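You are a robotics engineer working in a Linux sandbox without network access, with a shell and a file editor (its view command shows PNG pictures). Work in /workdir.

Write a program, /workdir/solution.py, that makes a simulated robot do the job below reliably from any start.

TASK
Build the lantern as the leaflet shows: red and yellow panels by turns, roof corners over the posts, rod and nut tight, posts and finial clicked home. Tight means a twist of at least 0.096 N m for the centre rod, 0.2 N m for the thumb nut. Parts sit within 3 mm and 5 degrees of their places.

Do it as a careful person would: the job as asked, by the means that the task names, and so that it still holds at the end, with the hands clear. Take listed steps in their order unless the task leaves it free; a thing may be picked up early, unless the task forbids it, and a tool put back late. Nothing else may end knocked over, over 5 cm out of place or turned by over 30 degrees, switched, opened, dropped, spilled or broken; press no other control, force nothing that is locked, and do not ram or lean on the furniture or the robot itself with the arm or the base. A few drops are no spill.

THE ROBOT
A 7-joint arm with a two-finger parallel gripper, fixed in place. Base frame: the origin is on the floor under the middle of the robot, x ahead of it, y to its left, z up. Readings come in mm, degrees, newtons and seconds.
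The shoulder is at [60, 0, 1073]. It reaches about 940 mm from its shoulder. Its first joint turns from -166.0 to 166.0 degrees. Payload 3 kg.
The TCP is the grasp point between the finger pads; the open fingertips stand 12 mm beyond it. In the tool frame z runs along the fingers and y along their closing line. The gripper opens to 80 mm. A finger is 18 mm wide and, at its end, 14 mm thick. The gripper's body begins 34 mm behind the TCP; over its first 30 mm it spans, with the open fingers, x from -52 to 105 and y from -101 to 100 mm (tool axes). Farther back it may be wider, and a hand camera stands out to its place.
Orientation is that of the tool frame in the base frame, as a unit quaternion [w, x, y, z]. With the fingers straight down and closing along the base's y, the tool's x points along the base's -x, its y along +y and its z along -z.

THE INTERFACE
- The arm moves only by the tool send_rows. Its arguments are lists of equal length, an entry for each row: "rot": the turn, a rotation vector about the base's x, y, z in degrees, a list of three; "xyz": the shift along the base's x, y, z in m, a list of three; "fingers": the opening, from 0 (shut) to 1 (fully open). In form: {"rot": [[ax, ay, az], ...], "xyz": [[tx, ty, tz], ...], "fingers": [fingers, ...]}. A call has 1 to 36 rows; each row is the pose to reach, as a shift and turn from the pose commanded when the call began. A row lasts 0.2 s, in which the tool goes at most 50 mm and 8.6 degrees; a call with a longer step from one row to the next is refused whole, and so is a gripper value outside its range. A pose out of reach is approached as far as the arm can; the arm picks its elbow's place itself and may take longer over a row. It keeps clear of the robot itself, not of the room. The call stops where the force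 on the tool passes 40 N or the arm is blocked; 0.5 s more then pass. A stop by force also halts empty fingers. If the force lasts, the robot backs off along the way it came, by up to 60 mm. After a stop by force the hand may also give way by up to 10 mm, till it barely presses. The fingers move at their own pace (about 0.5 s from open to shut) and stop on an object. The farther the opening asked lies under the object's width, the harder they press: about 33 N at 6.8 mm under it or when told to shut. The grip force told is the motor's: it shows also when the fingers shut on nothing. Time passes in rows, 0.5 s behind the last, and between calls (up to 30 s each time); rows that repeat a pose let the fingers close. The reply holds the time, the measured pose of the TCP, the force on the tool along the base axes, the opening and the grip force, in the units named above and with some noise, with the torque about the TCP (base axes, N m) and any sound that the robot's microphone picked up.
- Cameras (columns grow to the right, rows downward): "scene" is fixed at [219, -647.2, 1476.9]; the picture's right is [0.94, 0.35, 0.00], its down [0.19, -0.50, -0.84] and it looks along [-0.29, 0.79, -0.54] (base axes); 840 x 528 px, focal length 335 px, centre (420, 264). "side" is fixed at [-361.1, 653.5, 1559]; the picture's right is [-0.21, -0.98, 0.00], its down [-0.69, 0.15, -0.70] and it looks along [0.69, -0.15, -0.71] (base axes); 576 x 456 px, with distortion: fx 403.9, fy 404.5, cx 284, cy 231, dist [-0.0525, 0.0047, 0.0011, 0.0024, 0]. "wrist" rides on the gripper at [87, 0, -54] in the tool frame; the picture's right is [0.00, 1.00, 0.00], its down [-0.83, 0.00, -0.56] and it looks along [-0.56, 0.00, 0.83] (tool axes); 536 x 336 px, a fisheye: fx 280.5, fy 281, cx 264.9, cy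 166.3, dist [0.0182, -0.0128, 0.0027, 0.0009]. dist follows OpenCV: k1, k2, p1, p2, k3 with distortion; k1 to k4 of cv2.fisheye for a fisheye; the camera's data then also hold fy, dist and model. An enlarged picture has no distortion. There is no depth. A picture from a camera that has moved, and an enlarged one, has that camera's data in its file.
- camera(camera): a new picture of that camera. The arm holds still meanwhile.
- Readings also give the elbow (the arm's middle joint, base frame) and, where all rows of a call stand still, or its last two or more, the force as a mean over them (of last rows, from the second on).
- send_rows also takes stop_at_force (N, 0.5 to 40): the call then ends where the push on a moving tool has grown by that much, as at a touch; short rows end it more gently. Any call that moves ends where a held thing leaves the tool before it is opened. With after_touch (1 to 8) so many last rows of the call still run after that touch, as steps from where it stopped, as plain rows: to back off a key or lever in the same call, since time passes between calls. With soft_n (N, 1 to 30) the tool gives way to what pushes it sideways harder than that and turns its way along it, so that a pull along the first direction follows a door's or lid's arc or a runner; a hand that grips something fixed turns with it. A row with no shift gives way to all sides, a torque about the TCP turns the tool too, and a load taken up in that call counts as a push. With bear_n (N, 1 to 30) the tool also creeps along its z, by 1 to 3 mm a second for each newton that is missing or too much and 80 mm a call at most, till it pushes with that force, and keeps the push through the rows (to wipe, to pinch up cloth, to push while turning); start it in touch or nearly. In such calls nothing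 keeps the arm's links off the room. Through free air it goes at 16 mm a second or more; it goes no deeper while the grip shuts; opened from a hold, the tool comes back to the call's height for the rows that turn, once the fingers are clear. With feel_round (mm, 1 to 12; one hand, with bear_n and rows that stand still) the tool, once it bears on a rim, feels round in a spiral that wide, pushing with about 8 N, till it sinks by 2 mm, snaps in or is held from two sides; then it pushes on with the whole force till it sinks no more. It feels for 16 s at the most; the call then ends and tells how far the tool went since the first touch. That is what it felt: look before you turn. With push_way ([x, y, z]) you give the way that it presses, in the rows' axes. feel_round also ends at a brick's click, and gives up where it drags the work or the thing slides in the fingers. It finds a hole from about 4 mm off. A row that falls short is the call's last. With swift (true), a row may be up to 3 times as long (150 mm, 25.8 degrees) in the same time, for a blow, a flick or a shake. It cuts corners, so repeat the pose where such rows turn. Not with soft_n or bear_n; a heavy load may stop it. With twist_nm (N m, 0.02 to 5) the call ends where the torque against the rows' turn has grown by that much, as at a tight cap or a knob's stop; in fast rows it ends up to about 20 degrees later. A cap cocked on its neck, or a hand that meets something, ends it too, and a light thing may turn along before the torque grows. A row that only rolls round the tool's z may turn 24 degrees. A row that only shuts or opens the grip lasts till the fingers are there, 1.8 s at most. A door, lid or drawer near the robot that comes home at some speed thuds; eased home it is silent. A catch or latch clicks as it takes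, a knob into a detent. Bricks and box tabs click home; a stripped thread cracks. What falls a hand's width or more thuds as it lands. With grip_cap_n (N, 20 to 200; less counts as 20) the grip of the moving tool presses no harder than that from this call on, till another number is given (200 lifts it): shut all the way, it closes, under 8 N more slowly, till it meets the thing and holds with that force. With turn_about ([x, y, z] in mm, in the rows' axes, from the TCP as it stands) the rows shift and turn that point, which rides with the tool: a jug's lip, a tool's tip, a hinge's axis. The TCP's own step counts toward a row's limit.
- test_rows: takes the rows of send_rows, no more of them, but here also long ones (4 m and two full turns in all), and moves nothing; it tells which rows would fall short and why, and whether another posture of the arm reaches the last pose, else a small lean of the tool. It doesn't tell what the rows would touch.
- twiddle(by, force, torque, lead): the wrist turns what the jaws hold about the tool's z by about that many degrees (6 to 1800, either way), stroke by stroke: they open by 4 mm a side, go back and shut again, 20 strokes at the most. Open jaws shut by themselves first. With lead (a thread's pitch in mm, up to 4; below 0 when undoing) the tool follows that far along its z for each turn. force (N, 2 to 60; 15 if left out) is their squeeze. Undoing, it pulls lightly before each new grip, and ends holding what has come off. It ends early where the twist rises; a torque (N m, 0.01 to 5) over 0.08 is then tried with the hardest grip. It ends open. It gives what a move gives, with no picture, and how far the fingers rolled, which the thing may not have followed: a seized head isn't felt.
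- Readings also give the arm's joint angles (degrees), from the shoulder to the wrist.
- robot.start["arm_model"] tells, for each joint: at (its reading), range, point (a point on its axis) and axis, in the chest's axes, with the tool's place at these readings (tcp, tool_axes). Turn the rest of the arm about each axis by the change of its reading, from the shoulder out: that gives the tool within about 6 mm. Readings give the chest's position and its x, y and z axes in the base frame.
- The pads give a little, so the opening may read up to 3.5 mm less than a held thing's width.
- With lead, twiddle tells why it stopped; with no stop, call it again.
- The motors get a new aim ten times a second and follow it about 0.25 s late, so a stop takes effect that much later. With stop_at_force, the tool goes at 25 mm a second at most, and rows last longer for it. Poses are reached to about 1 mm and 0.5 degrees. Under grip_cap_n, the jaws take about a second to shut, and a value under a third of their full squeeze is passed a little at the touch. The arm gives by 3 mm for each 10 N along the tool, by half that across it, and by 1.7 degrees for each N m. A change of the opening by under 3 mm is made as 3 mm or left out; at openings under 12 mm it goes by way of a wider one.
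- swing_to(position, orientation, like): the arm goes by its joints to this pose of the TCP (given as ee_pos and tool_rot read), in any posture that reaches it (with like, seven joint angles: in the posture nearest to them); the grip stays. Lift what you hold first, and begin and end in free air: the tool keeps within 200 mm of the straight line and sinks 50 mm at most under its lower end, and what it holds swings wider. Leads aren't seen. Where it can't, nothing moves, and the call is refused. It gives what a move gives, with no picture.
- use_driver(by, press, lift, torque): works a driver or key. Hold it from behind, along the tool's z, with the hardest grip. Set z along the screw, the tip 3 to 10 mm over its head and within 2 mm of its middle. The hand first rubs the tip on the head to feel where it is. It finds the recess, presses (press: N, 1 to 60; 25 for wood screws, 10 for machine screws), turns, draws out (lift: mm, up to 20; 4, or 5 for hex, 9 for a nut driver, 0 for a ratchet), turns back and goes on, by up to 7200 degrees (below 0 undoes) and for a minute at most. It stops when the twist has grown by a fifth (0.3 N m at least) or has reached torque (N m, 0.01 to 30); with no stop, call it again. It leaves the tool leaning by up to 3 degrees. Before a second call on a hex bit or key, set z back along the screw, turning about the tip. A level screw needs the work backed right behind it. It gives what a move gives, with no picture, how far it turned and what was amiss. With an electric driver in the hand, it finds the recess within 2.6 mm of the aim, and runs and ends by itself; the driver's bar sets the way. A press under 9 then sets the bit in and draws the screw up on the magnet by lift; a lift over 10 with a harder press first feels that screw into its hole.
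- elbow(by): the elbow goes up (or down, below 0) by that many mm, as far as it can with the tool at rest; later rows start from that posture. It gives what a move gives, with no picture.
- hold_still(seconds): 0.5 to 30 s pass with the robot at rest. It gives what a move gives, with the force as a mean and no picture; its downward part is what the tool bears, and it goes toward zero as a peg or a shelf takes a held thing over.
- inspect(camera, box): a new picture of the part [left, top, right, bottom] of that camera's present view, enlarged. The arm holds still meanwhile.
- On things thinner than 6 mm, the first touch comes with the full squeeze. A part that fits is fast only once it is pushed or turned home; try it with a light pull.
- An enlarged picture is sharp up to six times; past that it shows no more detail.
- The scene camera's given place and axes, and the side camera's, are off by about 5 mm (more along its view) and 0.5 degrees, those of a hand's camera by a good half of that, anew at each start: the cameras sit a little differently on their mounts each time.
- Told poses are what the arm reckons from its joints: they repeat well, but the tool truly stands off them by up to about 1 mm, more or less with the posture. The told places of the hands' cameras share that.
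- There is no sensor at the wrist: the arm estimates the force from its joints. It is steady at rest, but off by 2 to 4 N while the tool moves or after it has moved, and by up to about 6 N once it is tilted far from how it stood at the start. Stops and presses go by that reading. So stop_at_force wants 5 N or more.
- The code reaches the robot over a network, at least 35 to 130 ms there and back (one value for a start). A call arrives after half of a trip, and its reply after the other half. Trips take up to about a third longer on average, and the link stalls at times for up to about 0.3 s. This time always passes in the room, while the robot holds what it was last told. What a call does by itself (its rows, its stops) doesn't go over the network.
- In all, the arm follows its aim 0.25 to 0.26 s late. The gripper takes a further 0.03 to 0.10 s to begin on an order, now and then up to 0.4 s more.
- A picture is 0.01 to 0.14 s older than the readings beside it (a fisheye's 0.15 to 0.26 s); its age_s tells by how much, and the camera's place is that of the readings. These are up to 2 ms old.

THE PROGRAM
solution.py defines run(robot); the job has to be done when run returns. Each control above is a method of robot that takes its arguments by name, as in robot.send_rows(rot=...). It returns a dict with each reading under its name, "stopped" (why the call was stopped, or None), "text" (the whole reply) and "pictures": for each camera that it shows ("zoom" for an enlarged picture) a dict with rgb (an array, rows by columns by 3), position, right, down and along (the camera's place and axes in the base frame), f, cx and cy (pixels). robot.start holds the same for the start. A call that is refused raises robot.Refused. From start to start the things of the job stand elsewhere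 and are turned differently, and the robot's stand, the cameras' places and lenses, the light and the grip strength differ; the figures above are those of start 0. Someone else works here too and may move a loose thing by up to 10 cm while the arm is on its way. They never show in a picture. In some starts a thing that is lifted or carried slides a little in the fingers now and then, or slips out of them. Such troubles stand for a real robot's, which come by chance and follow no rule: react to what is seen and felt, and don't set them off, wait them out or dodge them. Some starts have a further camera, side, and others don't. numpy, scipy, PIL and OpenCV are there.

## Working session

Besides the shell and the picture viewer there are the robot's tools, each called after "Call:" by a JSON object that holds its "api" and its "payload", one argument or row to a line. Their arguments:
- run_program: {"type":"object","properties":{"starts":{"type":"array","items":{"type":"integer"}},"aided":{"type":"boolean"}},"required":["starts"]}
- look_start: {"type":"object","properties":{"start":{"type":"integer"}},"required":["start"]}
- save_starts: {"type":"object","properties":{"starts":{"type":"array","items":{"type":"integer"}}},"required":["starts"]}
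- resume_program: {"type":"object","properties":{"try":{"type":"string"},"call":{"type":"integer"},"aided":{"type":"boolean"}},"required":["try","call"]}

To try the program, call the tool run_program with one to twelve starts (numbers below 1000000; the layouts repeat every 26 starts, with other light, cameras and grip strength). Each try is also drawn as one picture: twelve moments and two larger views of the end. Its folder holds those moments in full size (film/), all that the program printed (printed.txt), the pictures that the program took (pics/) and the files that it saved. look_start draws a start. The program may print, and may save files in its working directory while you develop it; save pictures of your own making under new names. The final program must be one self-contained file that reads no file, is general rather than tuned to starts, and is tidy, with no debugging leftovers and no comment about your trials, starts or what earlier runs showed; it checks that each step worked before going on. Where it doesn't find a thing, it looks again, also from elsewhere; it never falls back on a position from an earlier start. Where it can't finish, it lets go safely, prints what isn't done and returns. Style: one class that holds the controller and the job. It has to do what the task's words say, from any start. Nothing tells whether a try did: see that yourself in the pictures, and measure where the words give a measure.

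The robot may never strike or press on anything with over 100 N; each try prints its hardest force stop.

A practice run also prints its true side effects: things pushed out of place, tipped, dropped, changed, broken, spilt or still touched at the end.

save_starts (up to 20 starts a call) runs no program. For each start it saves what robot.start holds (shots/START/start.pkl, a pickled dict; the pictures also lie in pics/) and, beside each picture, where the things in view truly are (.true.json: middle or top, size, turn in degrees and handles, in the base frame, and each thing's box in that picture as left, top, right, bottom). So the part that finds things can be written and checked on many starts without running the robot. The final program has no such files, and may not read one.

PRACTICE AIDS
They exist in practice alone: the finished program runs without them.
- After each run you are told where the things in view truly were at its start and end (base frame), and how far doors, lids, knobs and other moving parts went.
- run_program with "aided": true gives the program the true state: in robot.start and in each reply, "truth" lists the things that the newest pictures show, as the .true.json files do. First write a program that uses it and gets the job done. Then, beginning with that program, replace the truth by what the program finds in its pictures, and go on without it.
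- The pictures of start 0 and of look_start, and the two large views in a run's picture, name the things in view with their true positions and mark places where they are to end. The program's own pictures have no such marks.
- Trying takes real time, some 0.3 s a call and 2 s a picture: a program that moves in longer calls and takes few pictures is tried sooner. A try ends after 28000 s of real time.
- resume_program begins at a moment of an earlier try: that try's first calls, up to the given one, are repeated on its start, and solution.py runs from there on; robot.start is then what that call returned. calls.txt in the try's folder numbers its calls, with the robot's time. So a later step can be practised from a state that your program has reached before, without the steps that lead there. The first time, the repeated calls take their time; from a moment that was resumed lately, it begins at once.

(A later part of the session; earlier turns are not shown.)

View /workdir/v/sc0.png

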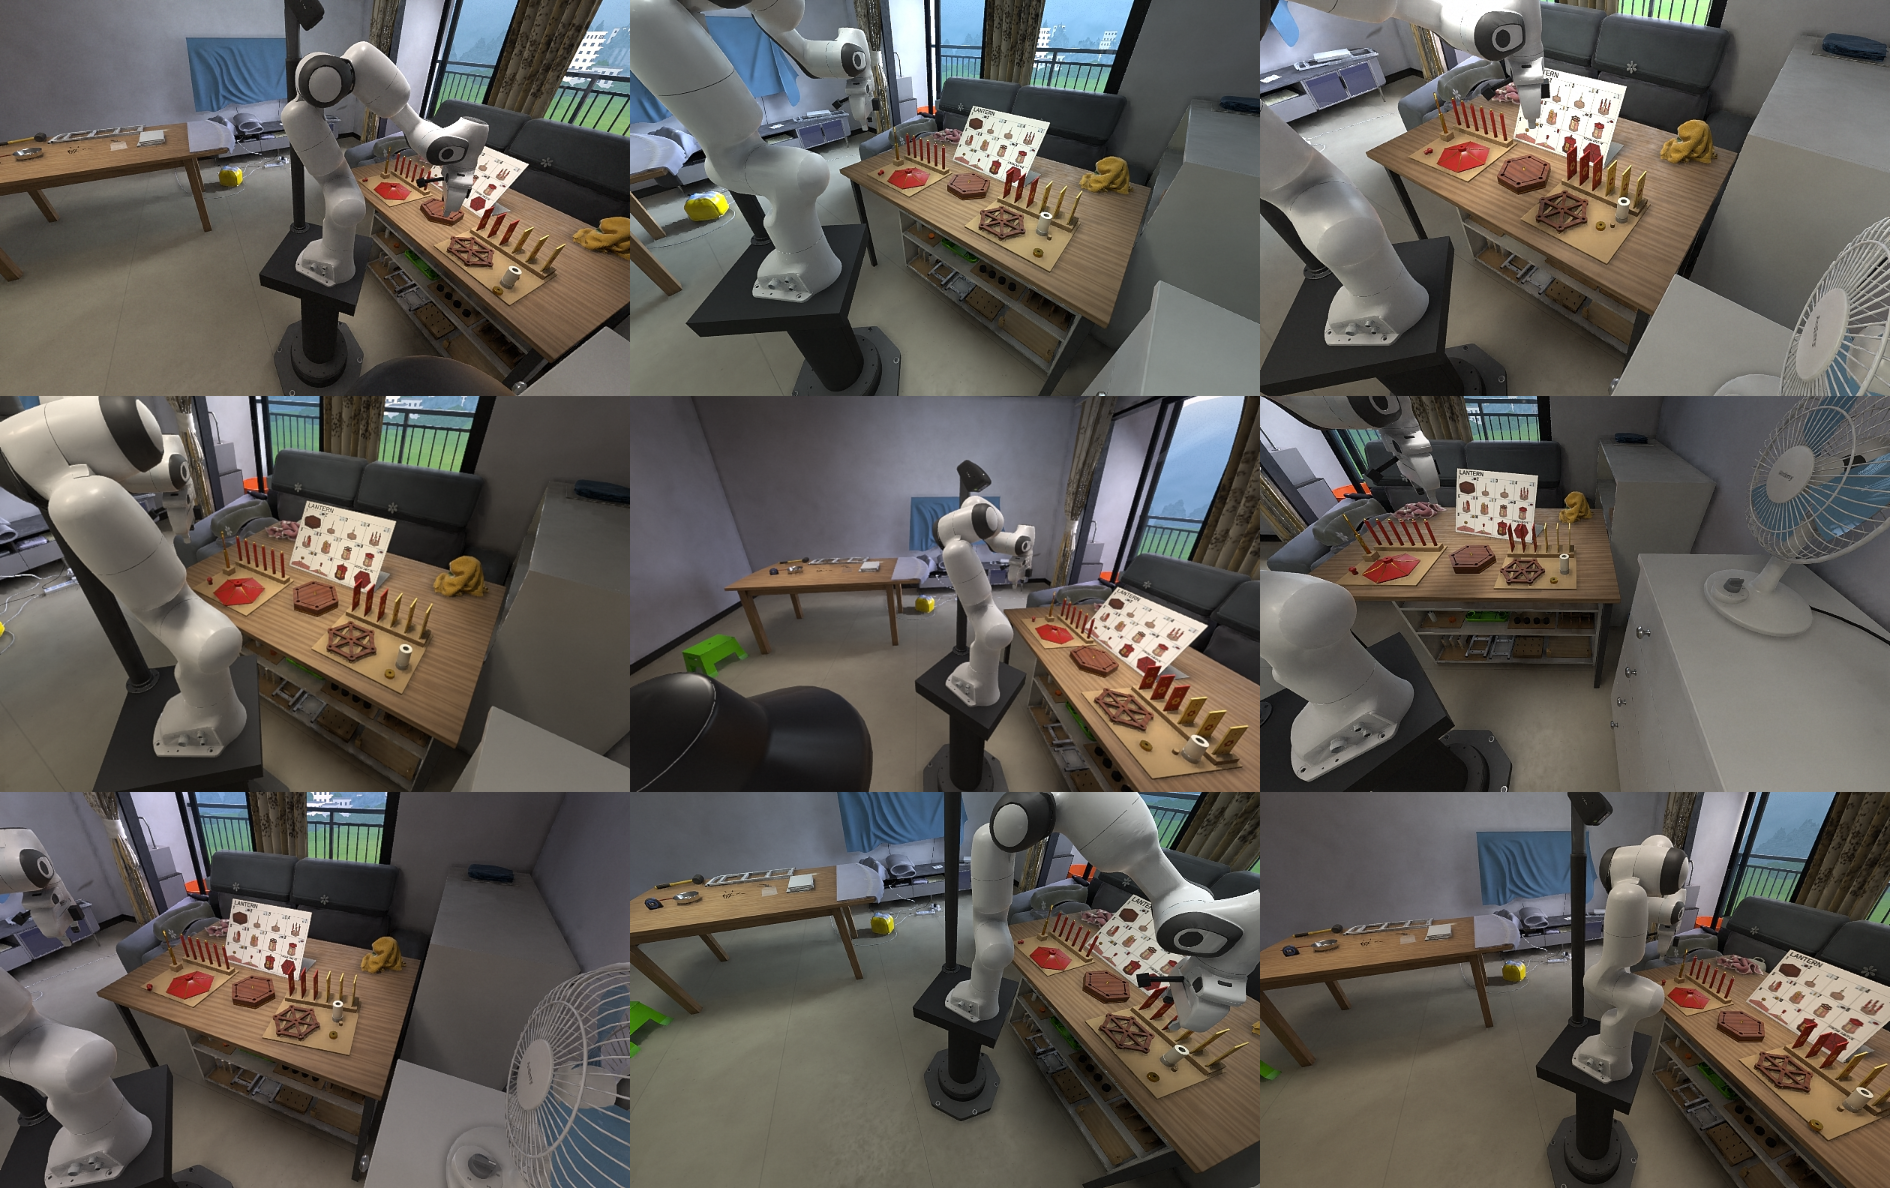

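View /workdir/v/sc18.png

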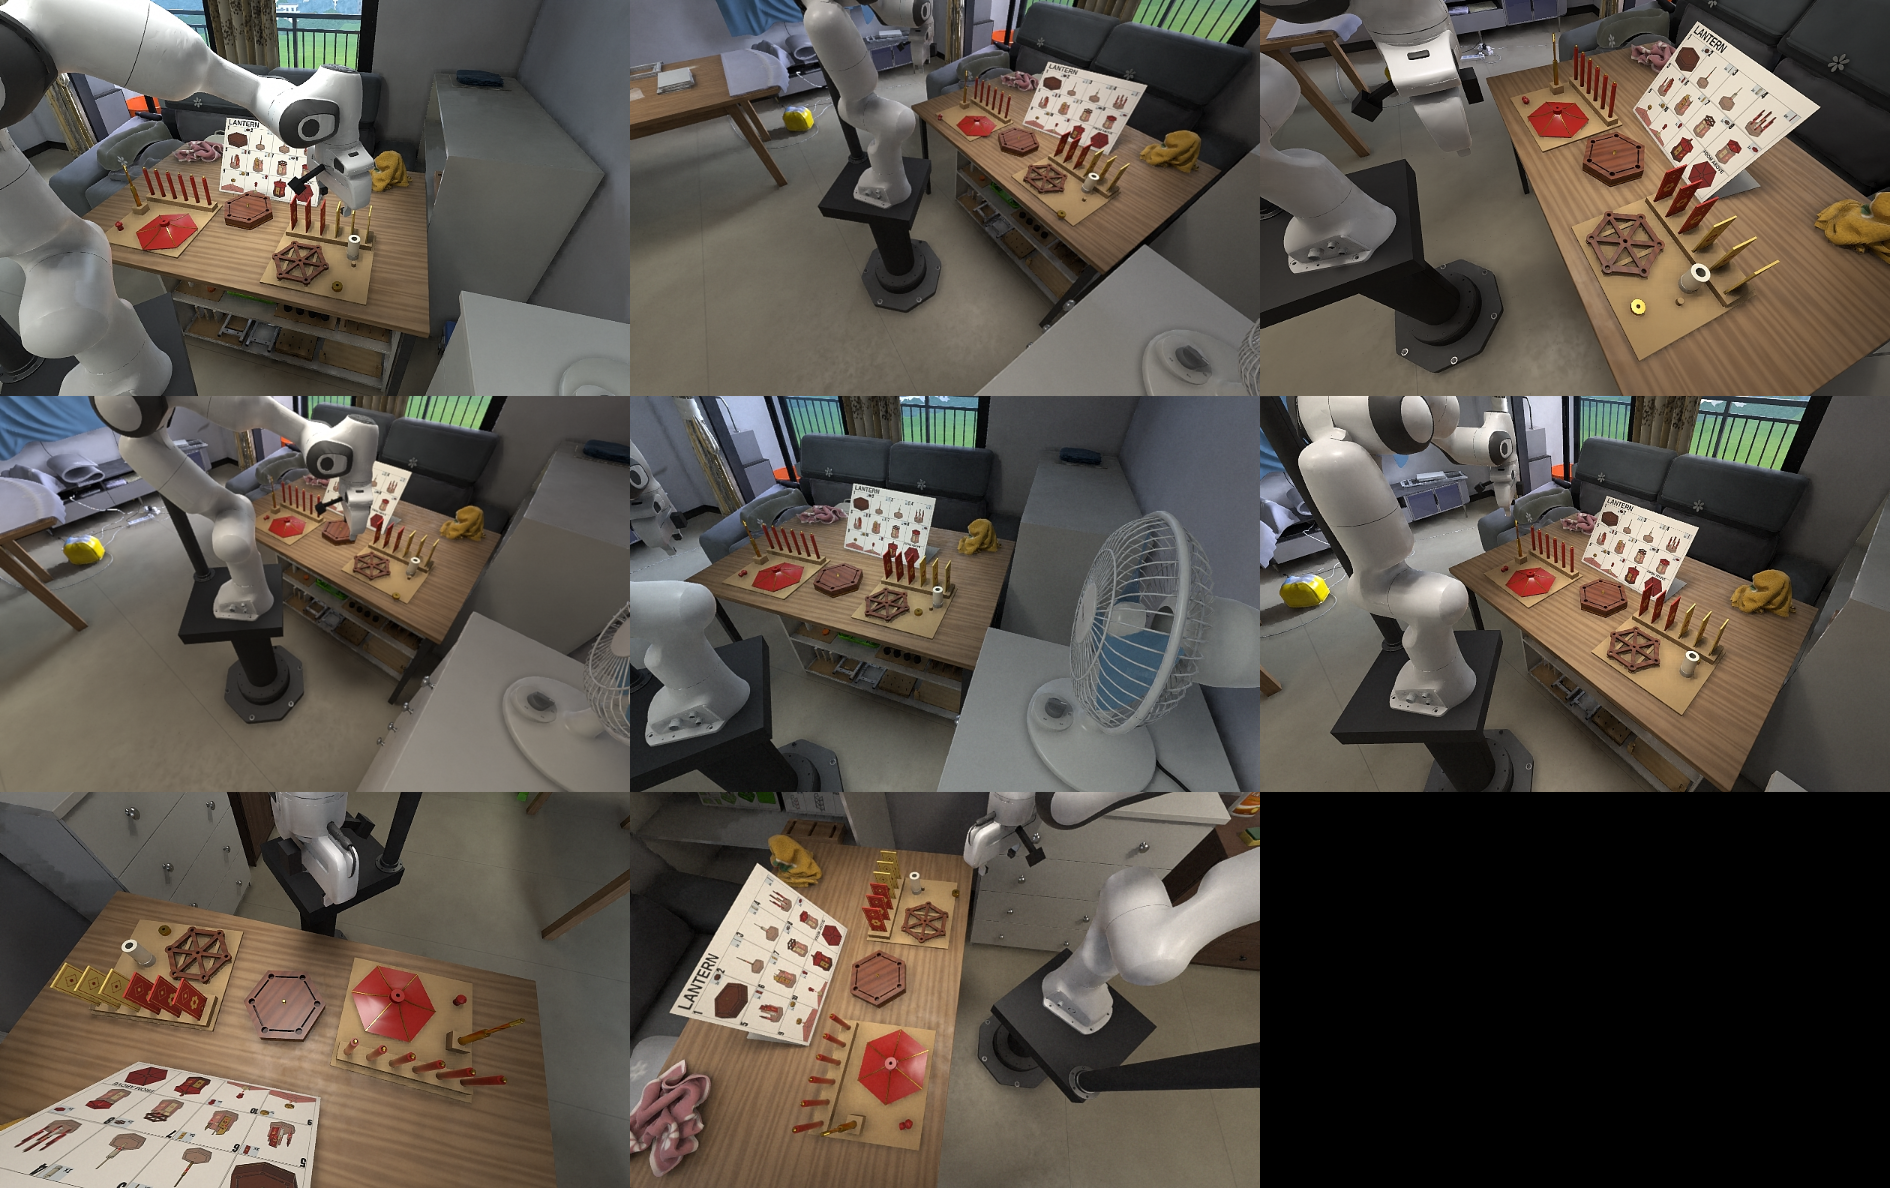

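```bash
cd /workdir; cat > solution.py <<'EOF'
import numpy as np
from scipy.spatial.transform import Rotation as Rot

def quat_R(q): return Rot.from_quat([q[1],q[2],q[3],q[0]])
def down(yaw, pitch=0):
    # camera side (tool +x) points to heading yaw+180
    return Rot.from_euler('z',yaw,degrees=True)*Rot.from_euler('y',-pitch,degrees=True)*quat_R([0,0,1,0])
class C:
    def __init__(s,r):
        s.r=r; s.p=np.array(r.start['ee_pos']); s.R=quat_R(r.start['tool_rot']); s.g=1.0
    def go(s,p,R,g=None):
        p=np.array(p,float); d=p-s.p; rv=(R*s.R.inv()).as_rotvec(degrees=True)
        n=int(max(np.linalg.norm(d)/40,np.linalg.norm(rv)/8,1))+1
        if g is not None: s.g=g
        fr=[(i+1)/n for i in range(n)]+[1,1]
        o=s.r.send_rows(rot=[list(rv*f) for f in fr],xyz=[list(d*f/1000) for f in fr],fingers=[s.g]*len(fr))
        s.p=p; s.R=R
        print(o['text'], list(o.get('pictures',{})))
        return o
def run(robot):
    c=C(robot)
    print(robot.start.get('truth'))
    c.go([400,400,1150],down(45))
    c.go([450,450,1080],down(45,10))
    o=robot.camera(camera='wrist'); print(o['text'])
    for b in ([130,0,400,170],[130,90,400,260]):
        o=robot.inspect(camera='wrist',box=b); print(o['text'], {k:(v if k!='rgb' else v.shape) for k,v in o['pictures']['zoom'].items()})
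    c.go([530,560,1060],down(45,15))
    o=robot.camera(camera='wrist')
    for b in ([60,0,300,150],[240,0,480,150],[60,100,300,250],[240,100,480,250]):
        o=robot.inspect(camera='wrist',box=b)
EOF
```

```text
(no output)
```

Call:
{"api": "run_program", "payload": {
  "starts": [0],
  "aided": true
}}

```text
start 0: the program ran to its end; ended at 6 s after 11 calls; force stops 0; side effects: none; picture: runs/003_start0/film.png
truly, at the start (base frame, mm): lantern base middle [444.0, 513.0, 763.0], turned -124.0 degrees; red panel middle [595.0, 412.0, 814.0], turned -133.0 degrees; yellow panel middle [704.0, 309.0, 814.0], turned -133.0 degrees; red panel middle [632.0, 378.0, 814.0], turned -133.0 degrees; yellow panel middle [741.0, 274.0, 814.0], turned -133.0 degrees; red panel middle [668.0, 343.0, 814.0], turned -133.0 degrees; yellow panel middle [777.0, 240.0, 814.0], turned -133.0 degrees; tube lamp middle [638.0, 130.0, 785.0], turned 79.0 degrees; spoked top frame middle [539.0, 258.0, 760.0], turned -43.0 degrees; lantern roof middle [198.0, 636.0, 772.0], turned -46.0 degrees; centre rod middle [137.0, 793.0, 848.0], turned 44.0 degrees; thumb nut middle [602.0, 85.0, 754.0], turned 56.0 degrees; roof finial middle [34.0, 696.0, 759.0], turned -135.0 degrees; corner post middle [191.0, 859.0, 820.0], turned 44.0 degrees; corner post middle [226.0, 823.0, 820.0], turned 44.0 degrees; corner post middle [260.0, 787.0, 820.0], turned 44.0 degrees
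truly, at the end (base frame, mm): lantern base middle [444.0, 513.0, 763.0], turned -124.0 degrees; red panel middle [595.0, 412.0, 814.0], turned -133.0 degrees; yellow panel middle [704.0, 309.0, 814.0], turned -133.0 degrees; red panel middle [632.0, 378.0, 814.0], turned -133.0 degrees; yellow panel middle [741.0, 274.0, 814.0], turned -133.0 degrees; red panel middle [668.0, 343.0, 814.0], turned -133.0 degrees; yellow panel middle [777.0, 240.0, 814.0], turned -133.0 degrees; tube lamp middle [638.0, 130.0, 785.0], turned 79.0 degrees; spoked top frame middle [539.0, 258.0, 760.0], turned -43.0 degrees; lantern roof middle [198.0, 636.0, 772.0], turned -46.0 degrees; centre rod middle [137.0, 793.0, 848.0], turned 44.0 degrees; thumb nut middle [602.0, 85.0, 754.0], turned 56.0 degrees; roof finial middle [34.0, 696.0, 759.0], turned -135.0 degrees; corner post middle [191.0, 859.0, 820.0], turned 44.0 degrees; corner post middle [226.0, 823.0, 820.0], turned 44.0 degrees; corner post middle [260.0, 787.0, 820.0], turned 44.0 degrees
l', 'centre': [34.0, 696.0, 759.0], 'size': [23.0, 23.0, 33.0], 'yaw': -135.0, 'tilt': 83, 'foot_top_z': [746.0, 772.0]}, {'name': 'corner post', 'centre': [191.0, 859.0, 820.0], 'size': [15.0, 15.0, 144.0], 'yaw': 44.0, 'tilt': 0, 'foot_top_z': [748.0, 892.0]}, {'name': 'corner post', 'centre': [226.0, 823.0, 820.0], 'size': [15.0, 15.0, 144.0], 'yaw': 44.0, 'tilt': 0, 'foot_top_z': [748.0, 892.0]}, {'name': 'corner post', 'centre': [260.0, 787.0, 820.0], 'size': [15.0, 15.0, 144.0], 'yaw': 44.0, 'tilt': 0, 'foot_top_z': [748.0, 892.0]}]
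t: 2.4
ee_pos: [399.3, 400.1, 1149.6]
tool_rot: [0.002, -0.383, 0.924, -0.001]
ft_force: [-3.1, 0.2, -0.1]
mean force: [-2.75, 0.35, 0.66]
torque: [-0.17, -0.53, 0.24]
gripper_width: 79.9
grip_force: 0.0
joint angles: [39.0, -6.7, 10.3, 114.6, 1.0, 72.0, 3.8]
elbow: [85.0, 39.0, 1396.0]
joints allow a turn about the tool's z of: [110.0, -210.0]
chest position: [-0.0, -0.0, 1073.0]
chest axes: [[1.0, 0.0, 0.0], [0.0, 1.0, 0.0], [0.0, 0.0, 1.0]] []
t: 3.9
ee_pos: [449.4, 449.9, 1079.9]
tool_rot: [0.081, -0.382, 0.92, 0.032]
ft_force: [-2.4, 0.1, -1.1]
mean force: [-1.88, 0.3, -0.66]
torque: [-0.21, -0.41, 0.33]
gripper_width: 79.9
grip_force: 0.1
joint angles: [38.7, 2.8, 10.8, 116.6, -2.0, 50.7, 5.5]
elbow: [126.0, 71.8, 1385.1]
joints allow a turn about the tool's z of: [110.0, -210.0]
chest position: [-0.0, -0.0, 1073.0]
chest axes: [[1.0, 0.0, 0.0], [0.0, 1.0, 0.0], [0.0, 0.0, 1.0]] []
taken
1.60 times; it has an f, cx and cy of its own {'position': array([ 381.7,  382.1, 1118.2]), 'right': array([-0.7074,  0.7068, -0.0037]), 'down': array([0.5052, 0.5093, 0.6966]), 'along': array([ 0.4943,  0.4909, -0.7174]), 'f': 449.2, 'cx': 267.6, 'cy': 429.4, 'age_s': 0.19, 'rgb': (536, 536, 3)}
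1.76 times; it has an f, cx and cy of its own {'position': array([ 381.7,  382.1, 1118.2]), 'right': array([-0.7074,  0.7068, -0.0037]), 'down': array([0.5052, 0.5093, 0.6966]), 'along': array([ 0.4943,  0.491 , -0.7173]), 'f': 494.8, 'cx': 267.6, 'cy': 249.5, 'age_s': 0.197, 'rgb': (536, 536, 3)}
t: 5.8
ee_pos: [529.8, 559.8, 1059.9]
tool_rot: [0.119, -0.379, 0.916, 0.049]
ft_force: [-2.4, 0.5, 0.4]
mean force: [-2.38, 0.63, 1.15]
torque: [-0.24, -0.31, 0.21]
gripper_width: 79.9
grip_force: 0.1
joint angles: [41.4, 25.7, 10.6, 89.4, -7.8, 50.8, 9.6]
elbow: [207.1, 150.1, 1323.0]
joints allow a turn about the tool's z of: [120.0, -230.0]
chest position: [-0.0, -0.0, 1073.0]
chest axes: [[1.0, 0.0, 0.0], [0.0, 1.0, 0.0], [0.0, 0.0, 1.0]] []
```

```bash
cd /workdir; ls -R runs/003_start0; cat runs/003_start0/calls.txt
```

```text
runs/003_start0:
calls.txt
film
film.png
pics
printed.txt
solution.py

runs/003_start0/film:
00_0s.png
01_0s.png
02_0s.png
03_6s.png
04_6s.png
05_6s.png
06_6s.png
07_6s.png
08_6s.png
09_6s.png
10_6s.png
11_6s.png

runs/003_start0/pics:
000_scene.json
000_scene.png
000_side.json
000_side.png
000_wrist.json
000_wrist.png
003_wrist.json
003_wrist.png
004_zoom.json
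004_zoom.png
005_zoom.json
005_zoom.png
008_wrist.json
008_wrist.png
009_zoom.json
009_zoom.png
010_zoom.json
010_zoom.png
011_zoom.json
011_zoom.png
012_zoom.json
012_zoom.png
1 2.4 s send_rows
2 3.9 s send_rows
3 3.9 s camera
4 4.0 s inspect
5 4.0 s inspect
6 5.8 s send_rows
7 5.8 s camera
8 5.9 s inspect
9 5.9 s inspect
10 6.0 s inspect
11 6.0 s inspect
```

```bash
cd /workdir; cat > mont.py <<'EOF'
import sys,cv2,numpy as np
def mont(files,out,cols=3,scale=1.0,label=True):
    ims=[]
    for f in files:
        i=cv2.imread(f) if isinstance(f,str) else f
        if scale!=1: i=cv2.resize(i,None,fx=scale,fy=scale,interpolation=cv2.INTER_CUBIC if scale>1 else cv2.INTER_AREA)
        i=np.ascontiguousarray(i)
        if label and isinstance(f,str): cv2.putText(i,f.split('/')[-1],(4,14),0,0.45,(0,255,0),1)
        ims.append(i)
    H=max(i.shape[0] for i in ims);W=max(i.shape[1] for i in ims)
    cols=min(cols,len(ims))
    rows=-(-len(ims)//cols)
    M=np.zeros((rows*H,cols*W,3),np.uint8)
    for k,i in enumerate(ims): M[k//cols*H:k//cols*H+i.shape[0],k%cols*W:k%cols*W+i.shape[1]]=i
    cv2.imwrite(out,M)
if __name__=='__main__':
    mont(sys.argv[4:],sys.argv[1],int(sys.argv[2]),float(sys.argv[3]))
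EOF
P=runs/003_start0/pics; python3 mont.py v/a.png 3 1 $P/003_wrist.png $P/004_zoom.png $P/005_zoom.png $P/008_wrist.png $P/009_zoom.png $P/010_zoom.png
```

```text
(no output)
```

View /workdir/v/a.png

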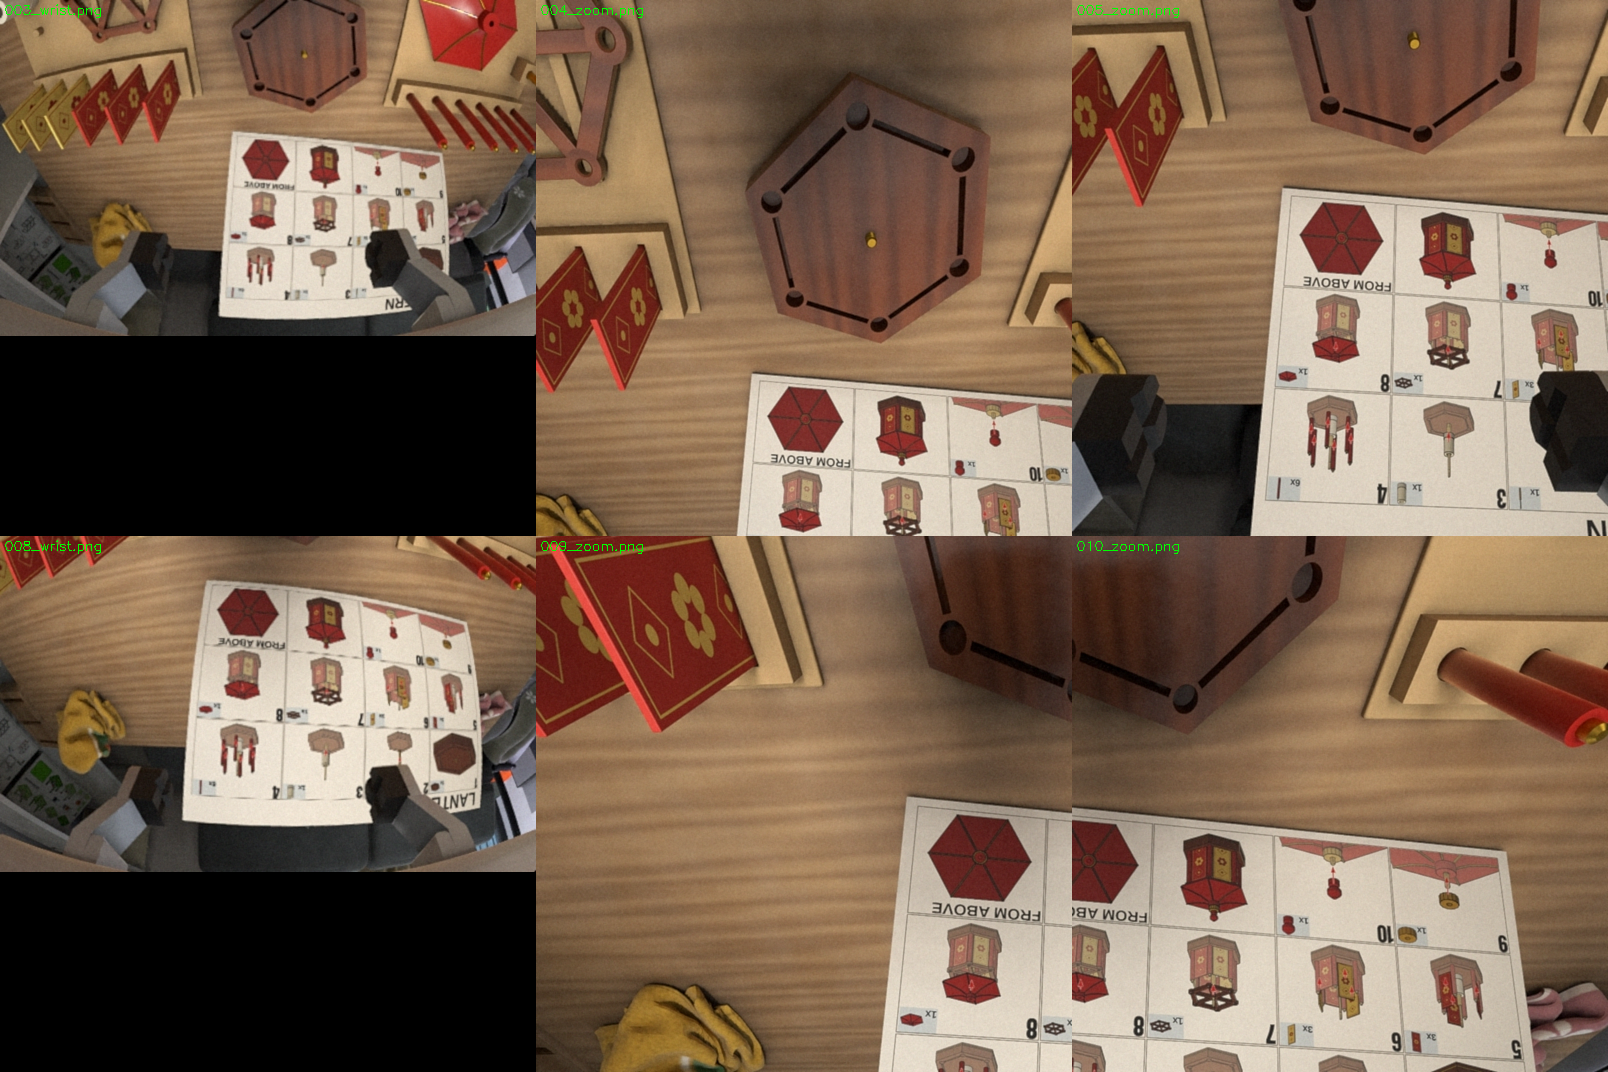

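```bash
cd /workdir; cat > dev.py <<'EOF'
import numpy as np, cv2
from scipy.spatial.transform import Rotation as Rot

def quat_R(q): return Rot.from_quat([q[1],q[2],q[3],q[0]])
def down(yaw, pitch=0):
    return Rot.from_euler('z',yaw,degrees=True)*Rot.from_euler('y',-pitch,degrees=True)*quat_R([0,0,1,0])
def proj(c,P):
    P=np.atleast_2d(np.array(P,float))-c['position']
    x,y,z=P@c['right'],P@c['down'],P@c['along']
    m=c.get('model')
    if m=='fisheye':
        r=np.hypot(x,y)+1e-9; t=np.arctan2(r,z); k=c['dist']
        td=t*(1+k[0]*t**2+k[1]*t**4+k[2]*t**6+k[3]*t**8)
        a,b=x/r*td,y/r*td
    else:
        a,b=x/z,y/z
        if m=='radial':
            k1,k2,p1,p2,k3=c['dist']; r2=a*a+b*b; d=1+k1*r2+k2*r2**2+k3*r2**3
            a,b=a*d+2*p1*a*b+p2*(r2+2*a*a), b*d+p1*(r2+2*b*b)+2*p2*a*b
    return np.stack([c['f']*a+c['cx'],c.get('fy',c['f'])*b+c['cy']],-1)
class C:
    def __init__(s,r):
        s.r=r; s.p=np.array(r.start['ee_pos']); s.R=quat_R(r.start['tool_rot']); s.g=1.0
    def go(s,p,R=None,g=None,step=40,hold=2,**kw):
        if R is None: R=s.R
        p=np.array(p,float); d=p-s.p; rv=(R*s.R.inv()).as_rotvec(degrees=True)
        n=int(max(np.linalg.norm(d)/step,np.linalg.norm(rv)/8,0))+1
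        if g is not None: s.g=g
        fr=[(i+1)/n for i in range(n)]+[1]*hold
        o=s.r.send_rows(rot=[list(rv*f) for f in fr],xyz=[list(d*f/1000) for f in fr],fingers=[s.g]*len(fr),**kw)
        s.p=p; s.R=R
        print('go',np.round(p,1),o['ee_pos'],o['stopped'],o['ft_force'],o['gripper_width'],o['grip_force'],o['joint angles'])
        return o
    def cam(s,name='wrist'):
        s.c=s.r.camera(camera=name)['pictures'][name]; s.cn=name; return s.c
    def zoom(s,P,half):
        u=proj(s.c,P)[0]
        h=half/np.linalg.norm(np.array(P)-s.c['position'])*s.c['f']
        b=[int(u[0]-h),int(u[1]-h),int(u[0]+h),int(u[1]+h)]
        try:
            o=s.r.inspect(camera=s.cn,box=b); print('zoom',b,o['text'])
            return o['pictures']['zoom']
        except Exception as e: print('zoomfail',b,e)
EOF
cat > solution.py <<'EOF'
import sys; sys.path.insert(0,'/workdir')
from dev import *
def run(robot):
    c=C(robot)
    c.go([400,400,1150],down(45))
    c.go([450,560,1130],down(45,30))
    c.cam()
    for y in (20,90,160):
      for x in (140,220,300,380):
        robot.inspect(camera='wrist',box=[x-20,y-10,x+90,y+100])
    c.go([444,513,950],down(45)); c.cam()
    c.zoom([444,513,775],100)
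    c.zoom([444,513,780],25)
    c.go([560,280,950],down(45)); c.cam()
    c.zoom([539,258,760],100)
    c.go([650,150,950],down(45)); c.cam()
    c.zoom([638,130,785],60)
    c.zoom([602,85,754],25)
    c.go([680,320,1000],down(0)); c.cam()
    c.zoom([680,330,850],100)
    c.go([400,400,1100],down(45))
    c.go([220,660,1050],down(45)); c.cam()
    c.zoom([198,636,772],120)
    c.zoom([198,636,790],30)
    c.zoom([34,696,759],30)
    c.zoom([137,793,930],40)
    c.zoom([137,793,780],40)
    c.zoom([260,787,880],30)
    c.zoom([260,787,770],30)
EOF
```

```text
(no output)
```

Call:
{"api": "run_program", "payload": {
  "starts": [0]
}}

```text
start 0: the program ran to its end; ended at 19 s after 39 calls; force stops 0; side effects: none; picture: runs/004_start0/film.png
truly, at the start (base frame, mm): lantern base middle [444.0, 513.0, 763.0], turned -124.0 degrees; red panel middle [595.0, 412.0, 814.0], turned -133.0 degrees; yellow panel middle [704.0, 309.0, 814.0], turned -133.0 degrees; red panel middle [632.0, 378.0, 814.0], turned -133.0 degrees; yellow panel middle [741.0, 274.0, 814.0], turned -133.0 degrees; red panel middle [668.0, 343.0, 814.0], turned -133.0 degrees; yellow panel middle [777.0, 240.0, 814.0], turned -133.0 degrees; tube lamp middle [638.0, 130.0, 785.0], turned 79.0 degrees; spoked top frame middle [539.0, 258.0, 760.0], turned -43.0 degrees; lantern roof middle [198.0, 636.0, 772.0], turned -46.0 degrees; centre rod middle [137.0, 793.0, 848.0], turned 44.0 degrees; thumb nut middle [602.0, 85.0, 754.0], turned 56.0 degrees; roof finial middle [34.0, 696.0, 759.0], turned -135.0 degrees; corner post middle [191.0, 859.0, 820.0], turned 44.0 degrees; corner post middle [226.0, 823.0, 820.0], turned 44.0 degrees; corner post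 middle [260.0, 787.0, 820.0], turned 44.0 degrees
truly, at the end (base frame, mm): lantern base middle [444.0, 513.0, 763.0], turned -124.0 degrees; red panel middle [595.0, 412.0, 814.0], turned -133.0 degrees; yellow panel middle [704.0, 309.0, 814.0], turned -133.0 degrees; red panel middle [632.0, 378.0, 814.0], turned -133.0 degrees; yellow panel middle [741.0, 274.0, 814.0], turned -133.0 degrees; red panel middle [668.0, 343.0, 814.0], turned -133.0 degrees; yellow panel middle [777.0, 240.0, 814.0], turned -133.0 degrees; tube lamp middle [638.0, 130.0, 785.0], turned 79.0 degrees; spoked top frame middle [539.0, 258.0, 760.0], turned -43.0 degrees; lantern roof middle [198.0, 636.0, 772.0], turned -46.0 degrees; centre rod middle [137.0, 793.0, 848.0], turned 44.0 degrees; thumb nut middle [602.0, 85.0, 754.0], turned 56.0 degrees; roof finial middle [34.0, 696.0, 759.0], turned -135.0 degrees; corner post middle [191.0, 859.0, 820.0], turned 44.0 degrees; corner post middle [226.0, 823.0, 820.0], turned 44.0 degrees; corner post middle [260.0, 787.0, 820.0], turned 44.0 degrees
go [ 400.  400. 1150.] [399.9, 399.8, 1149.9] None [-2.8, 0.3, 0.0] 79.9 0.0 [38.9, -6.5, 10.2, 114.3, 1.5, 72.3, 3.6]
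go [ 450.  560. 1130.] [449.4, 559.5, 1129.7] None [-1.4, 0.9, 0.2] 79.9 0.1 [42.3, 8.3, 14.0, 109.8, -13.6, 33.3, 20.2]
go [444. 513. 950.] [443.6, 512.9, 950.2] None [-3.1, -2.1, 0.2] 79.9 0.1 [39.9, 23.9, 14.6, 105.1, -7.3, 51.9, 12.9]
zoomfail [150, -12, 378, 216] -12 is not a number from 0 to 336
zoom [235, 75, 293, 133] 7.13 times; it has an f, cx and cy of its own
go [560. 280. 950.] [559.6, 279.7, 950.0] None [-3.2, 0.1, 0.6] 79.9 0.1 [21.2, 12.9, 8.3, 121.0, -2.4, 46.3, -14.1]
zoomfail [151, -47, 375, 175] -47 is not a number from 0 to 336
go [650. 150. 950.] [649.6, 149.5, 949.6] None [-1.9, 0.6, 0.1] 79.9 0.0 [14.3, 18.2, -0.1, 112.9, 0.2, 48.9, -30.9]
zoom [184, 7, 331, 154] 3.14 times; it has an f, cx and cy of its own
zoomfail [222, -20, 278, 35] -20 is not a number from 0 to 336
go [ 680.  320. 1000.] [679.5, 320.2, 1000.0] None [-1.9, 0.1, -0.3] 79.9 0.1 [29.1, 30.1, -2.2, 86.5, 1.1, 63.6, 26.7]
zoomfail [153, -13, 405, 238] -13 is not a number from 0 to 336
go [ 400.  400. 1100.] [399.7, 399.5, 1099.8] None [-3.1, -1.2, -0.9] 79.9 0.1 [38.3, -5.3, 11.0, 120.3, 1.0, 64.8, 3.9]
go [ 220.  660. 1050.] [219.6, 660.2, 1049.7] None [-3.7, 1.7, 1.6] 79.9 0.0 [57.6, 25.9, 23.1, 88.1, -10.8, 68.2, 37.7]
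zoomfail [163, -55, 363, 144] -55 is not a number from 0 to 336
zoom [237, 21, 290, 73] 7.13 times; it has an f, cx and cy of its own
zoomfail [371, -27, 415, 16] -27 is not a number from 0 to 336
zoom [397, 128, 483, 213] 3.99 times; it has an f, cx and cy of its own
zoom [353, 74, 412, 133] 6.99 times; it has an f, cx and cy of its own
zoom [294, 180, 348, 234] 7.13 times; it has an f, cx and cy of its own
zoom [287, 132, 329, 175] 7.13 times; it has an f, cx and cy of its own
```

```bash
cd /workdir; P=runs/004_start0/pics; ls $P/*.png | xargs -n1 basename | tr '\n' ' '; python3 - <<'EOF'
import glob,cv2
from mont import mont
F=sorted(glob.glob('runs/004_start0/pics/*zoom.png'))
mont([cv2.rotate(cv2.imread(f),cv2.ROTATE_180) for f in F[:12][::-1]],'v/a.png',4,0.9)
mont(F[12:],'v/b.png',4,0.9)
EOF
```

```text
000_scene.png 000_side.png 000_wrist.png 003_wrist.png 004_zoom.png 005_zoom.png 006_zoom.png 007_zoom.png 008_zoom.png 009_zoom.png 010_zoom.png 011_zoom.png 012_zoom.png 013_zoom.png 014_zoom.png 015_zoom.png 018_wrist.png 019_zoom.png 021_wrist.png 023_wrist.png 024_zoom.png 027_wrist.png 031_wrist.png 032_zoom.png 033_zoom.png 034_zoom.png 035_zoom.png 036_zoom.png 
```

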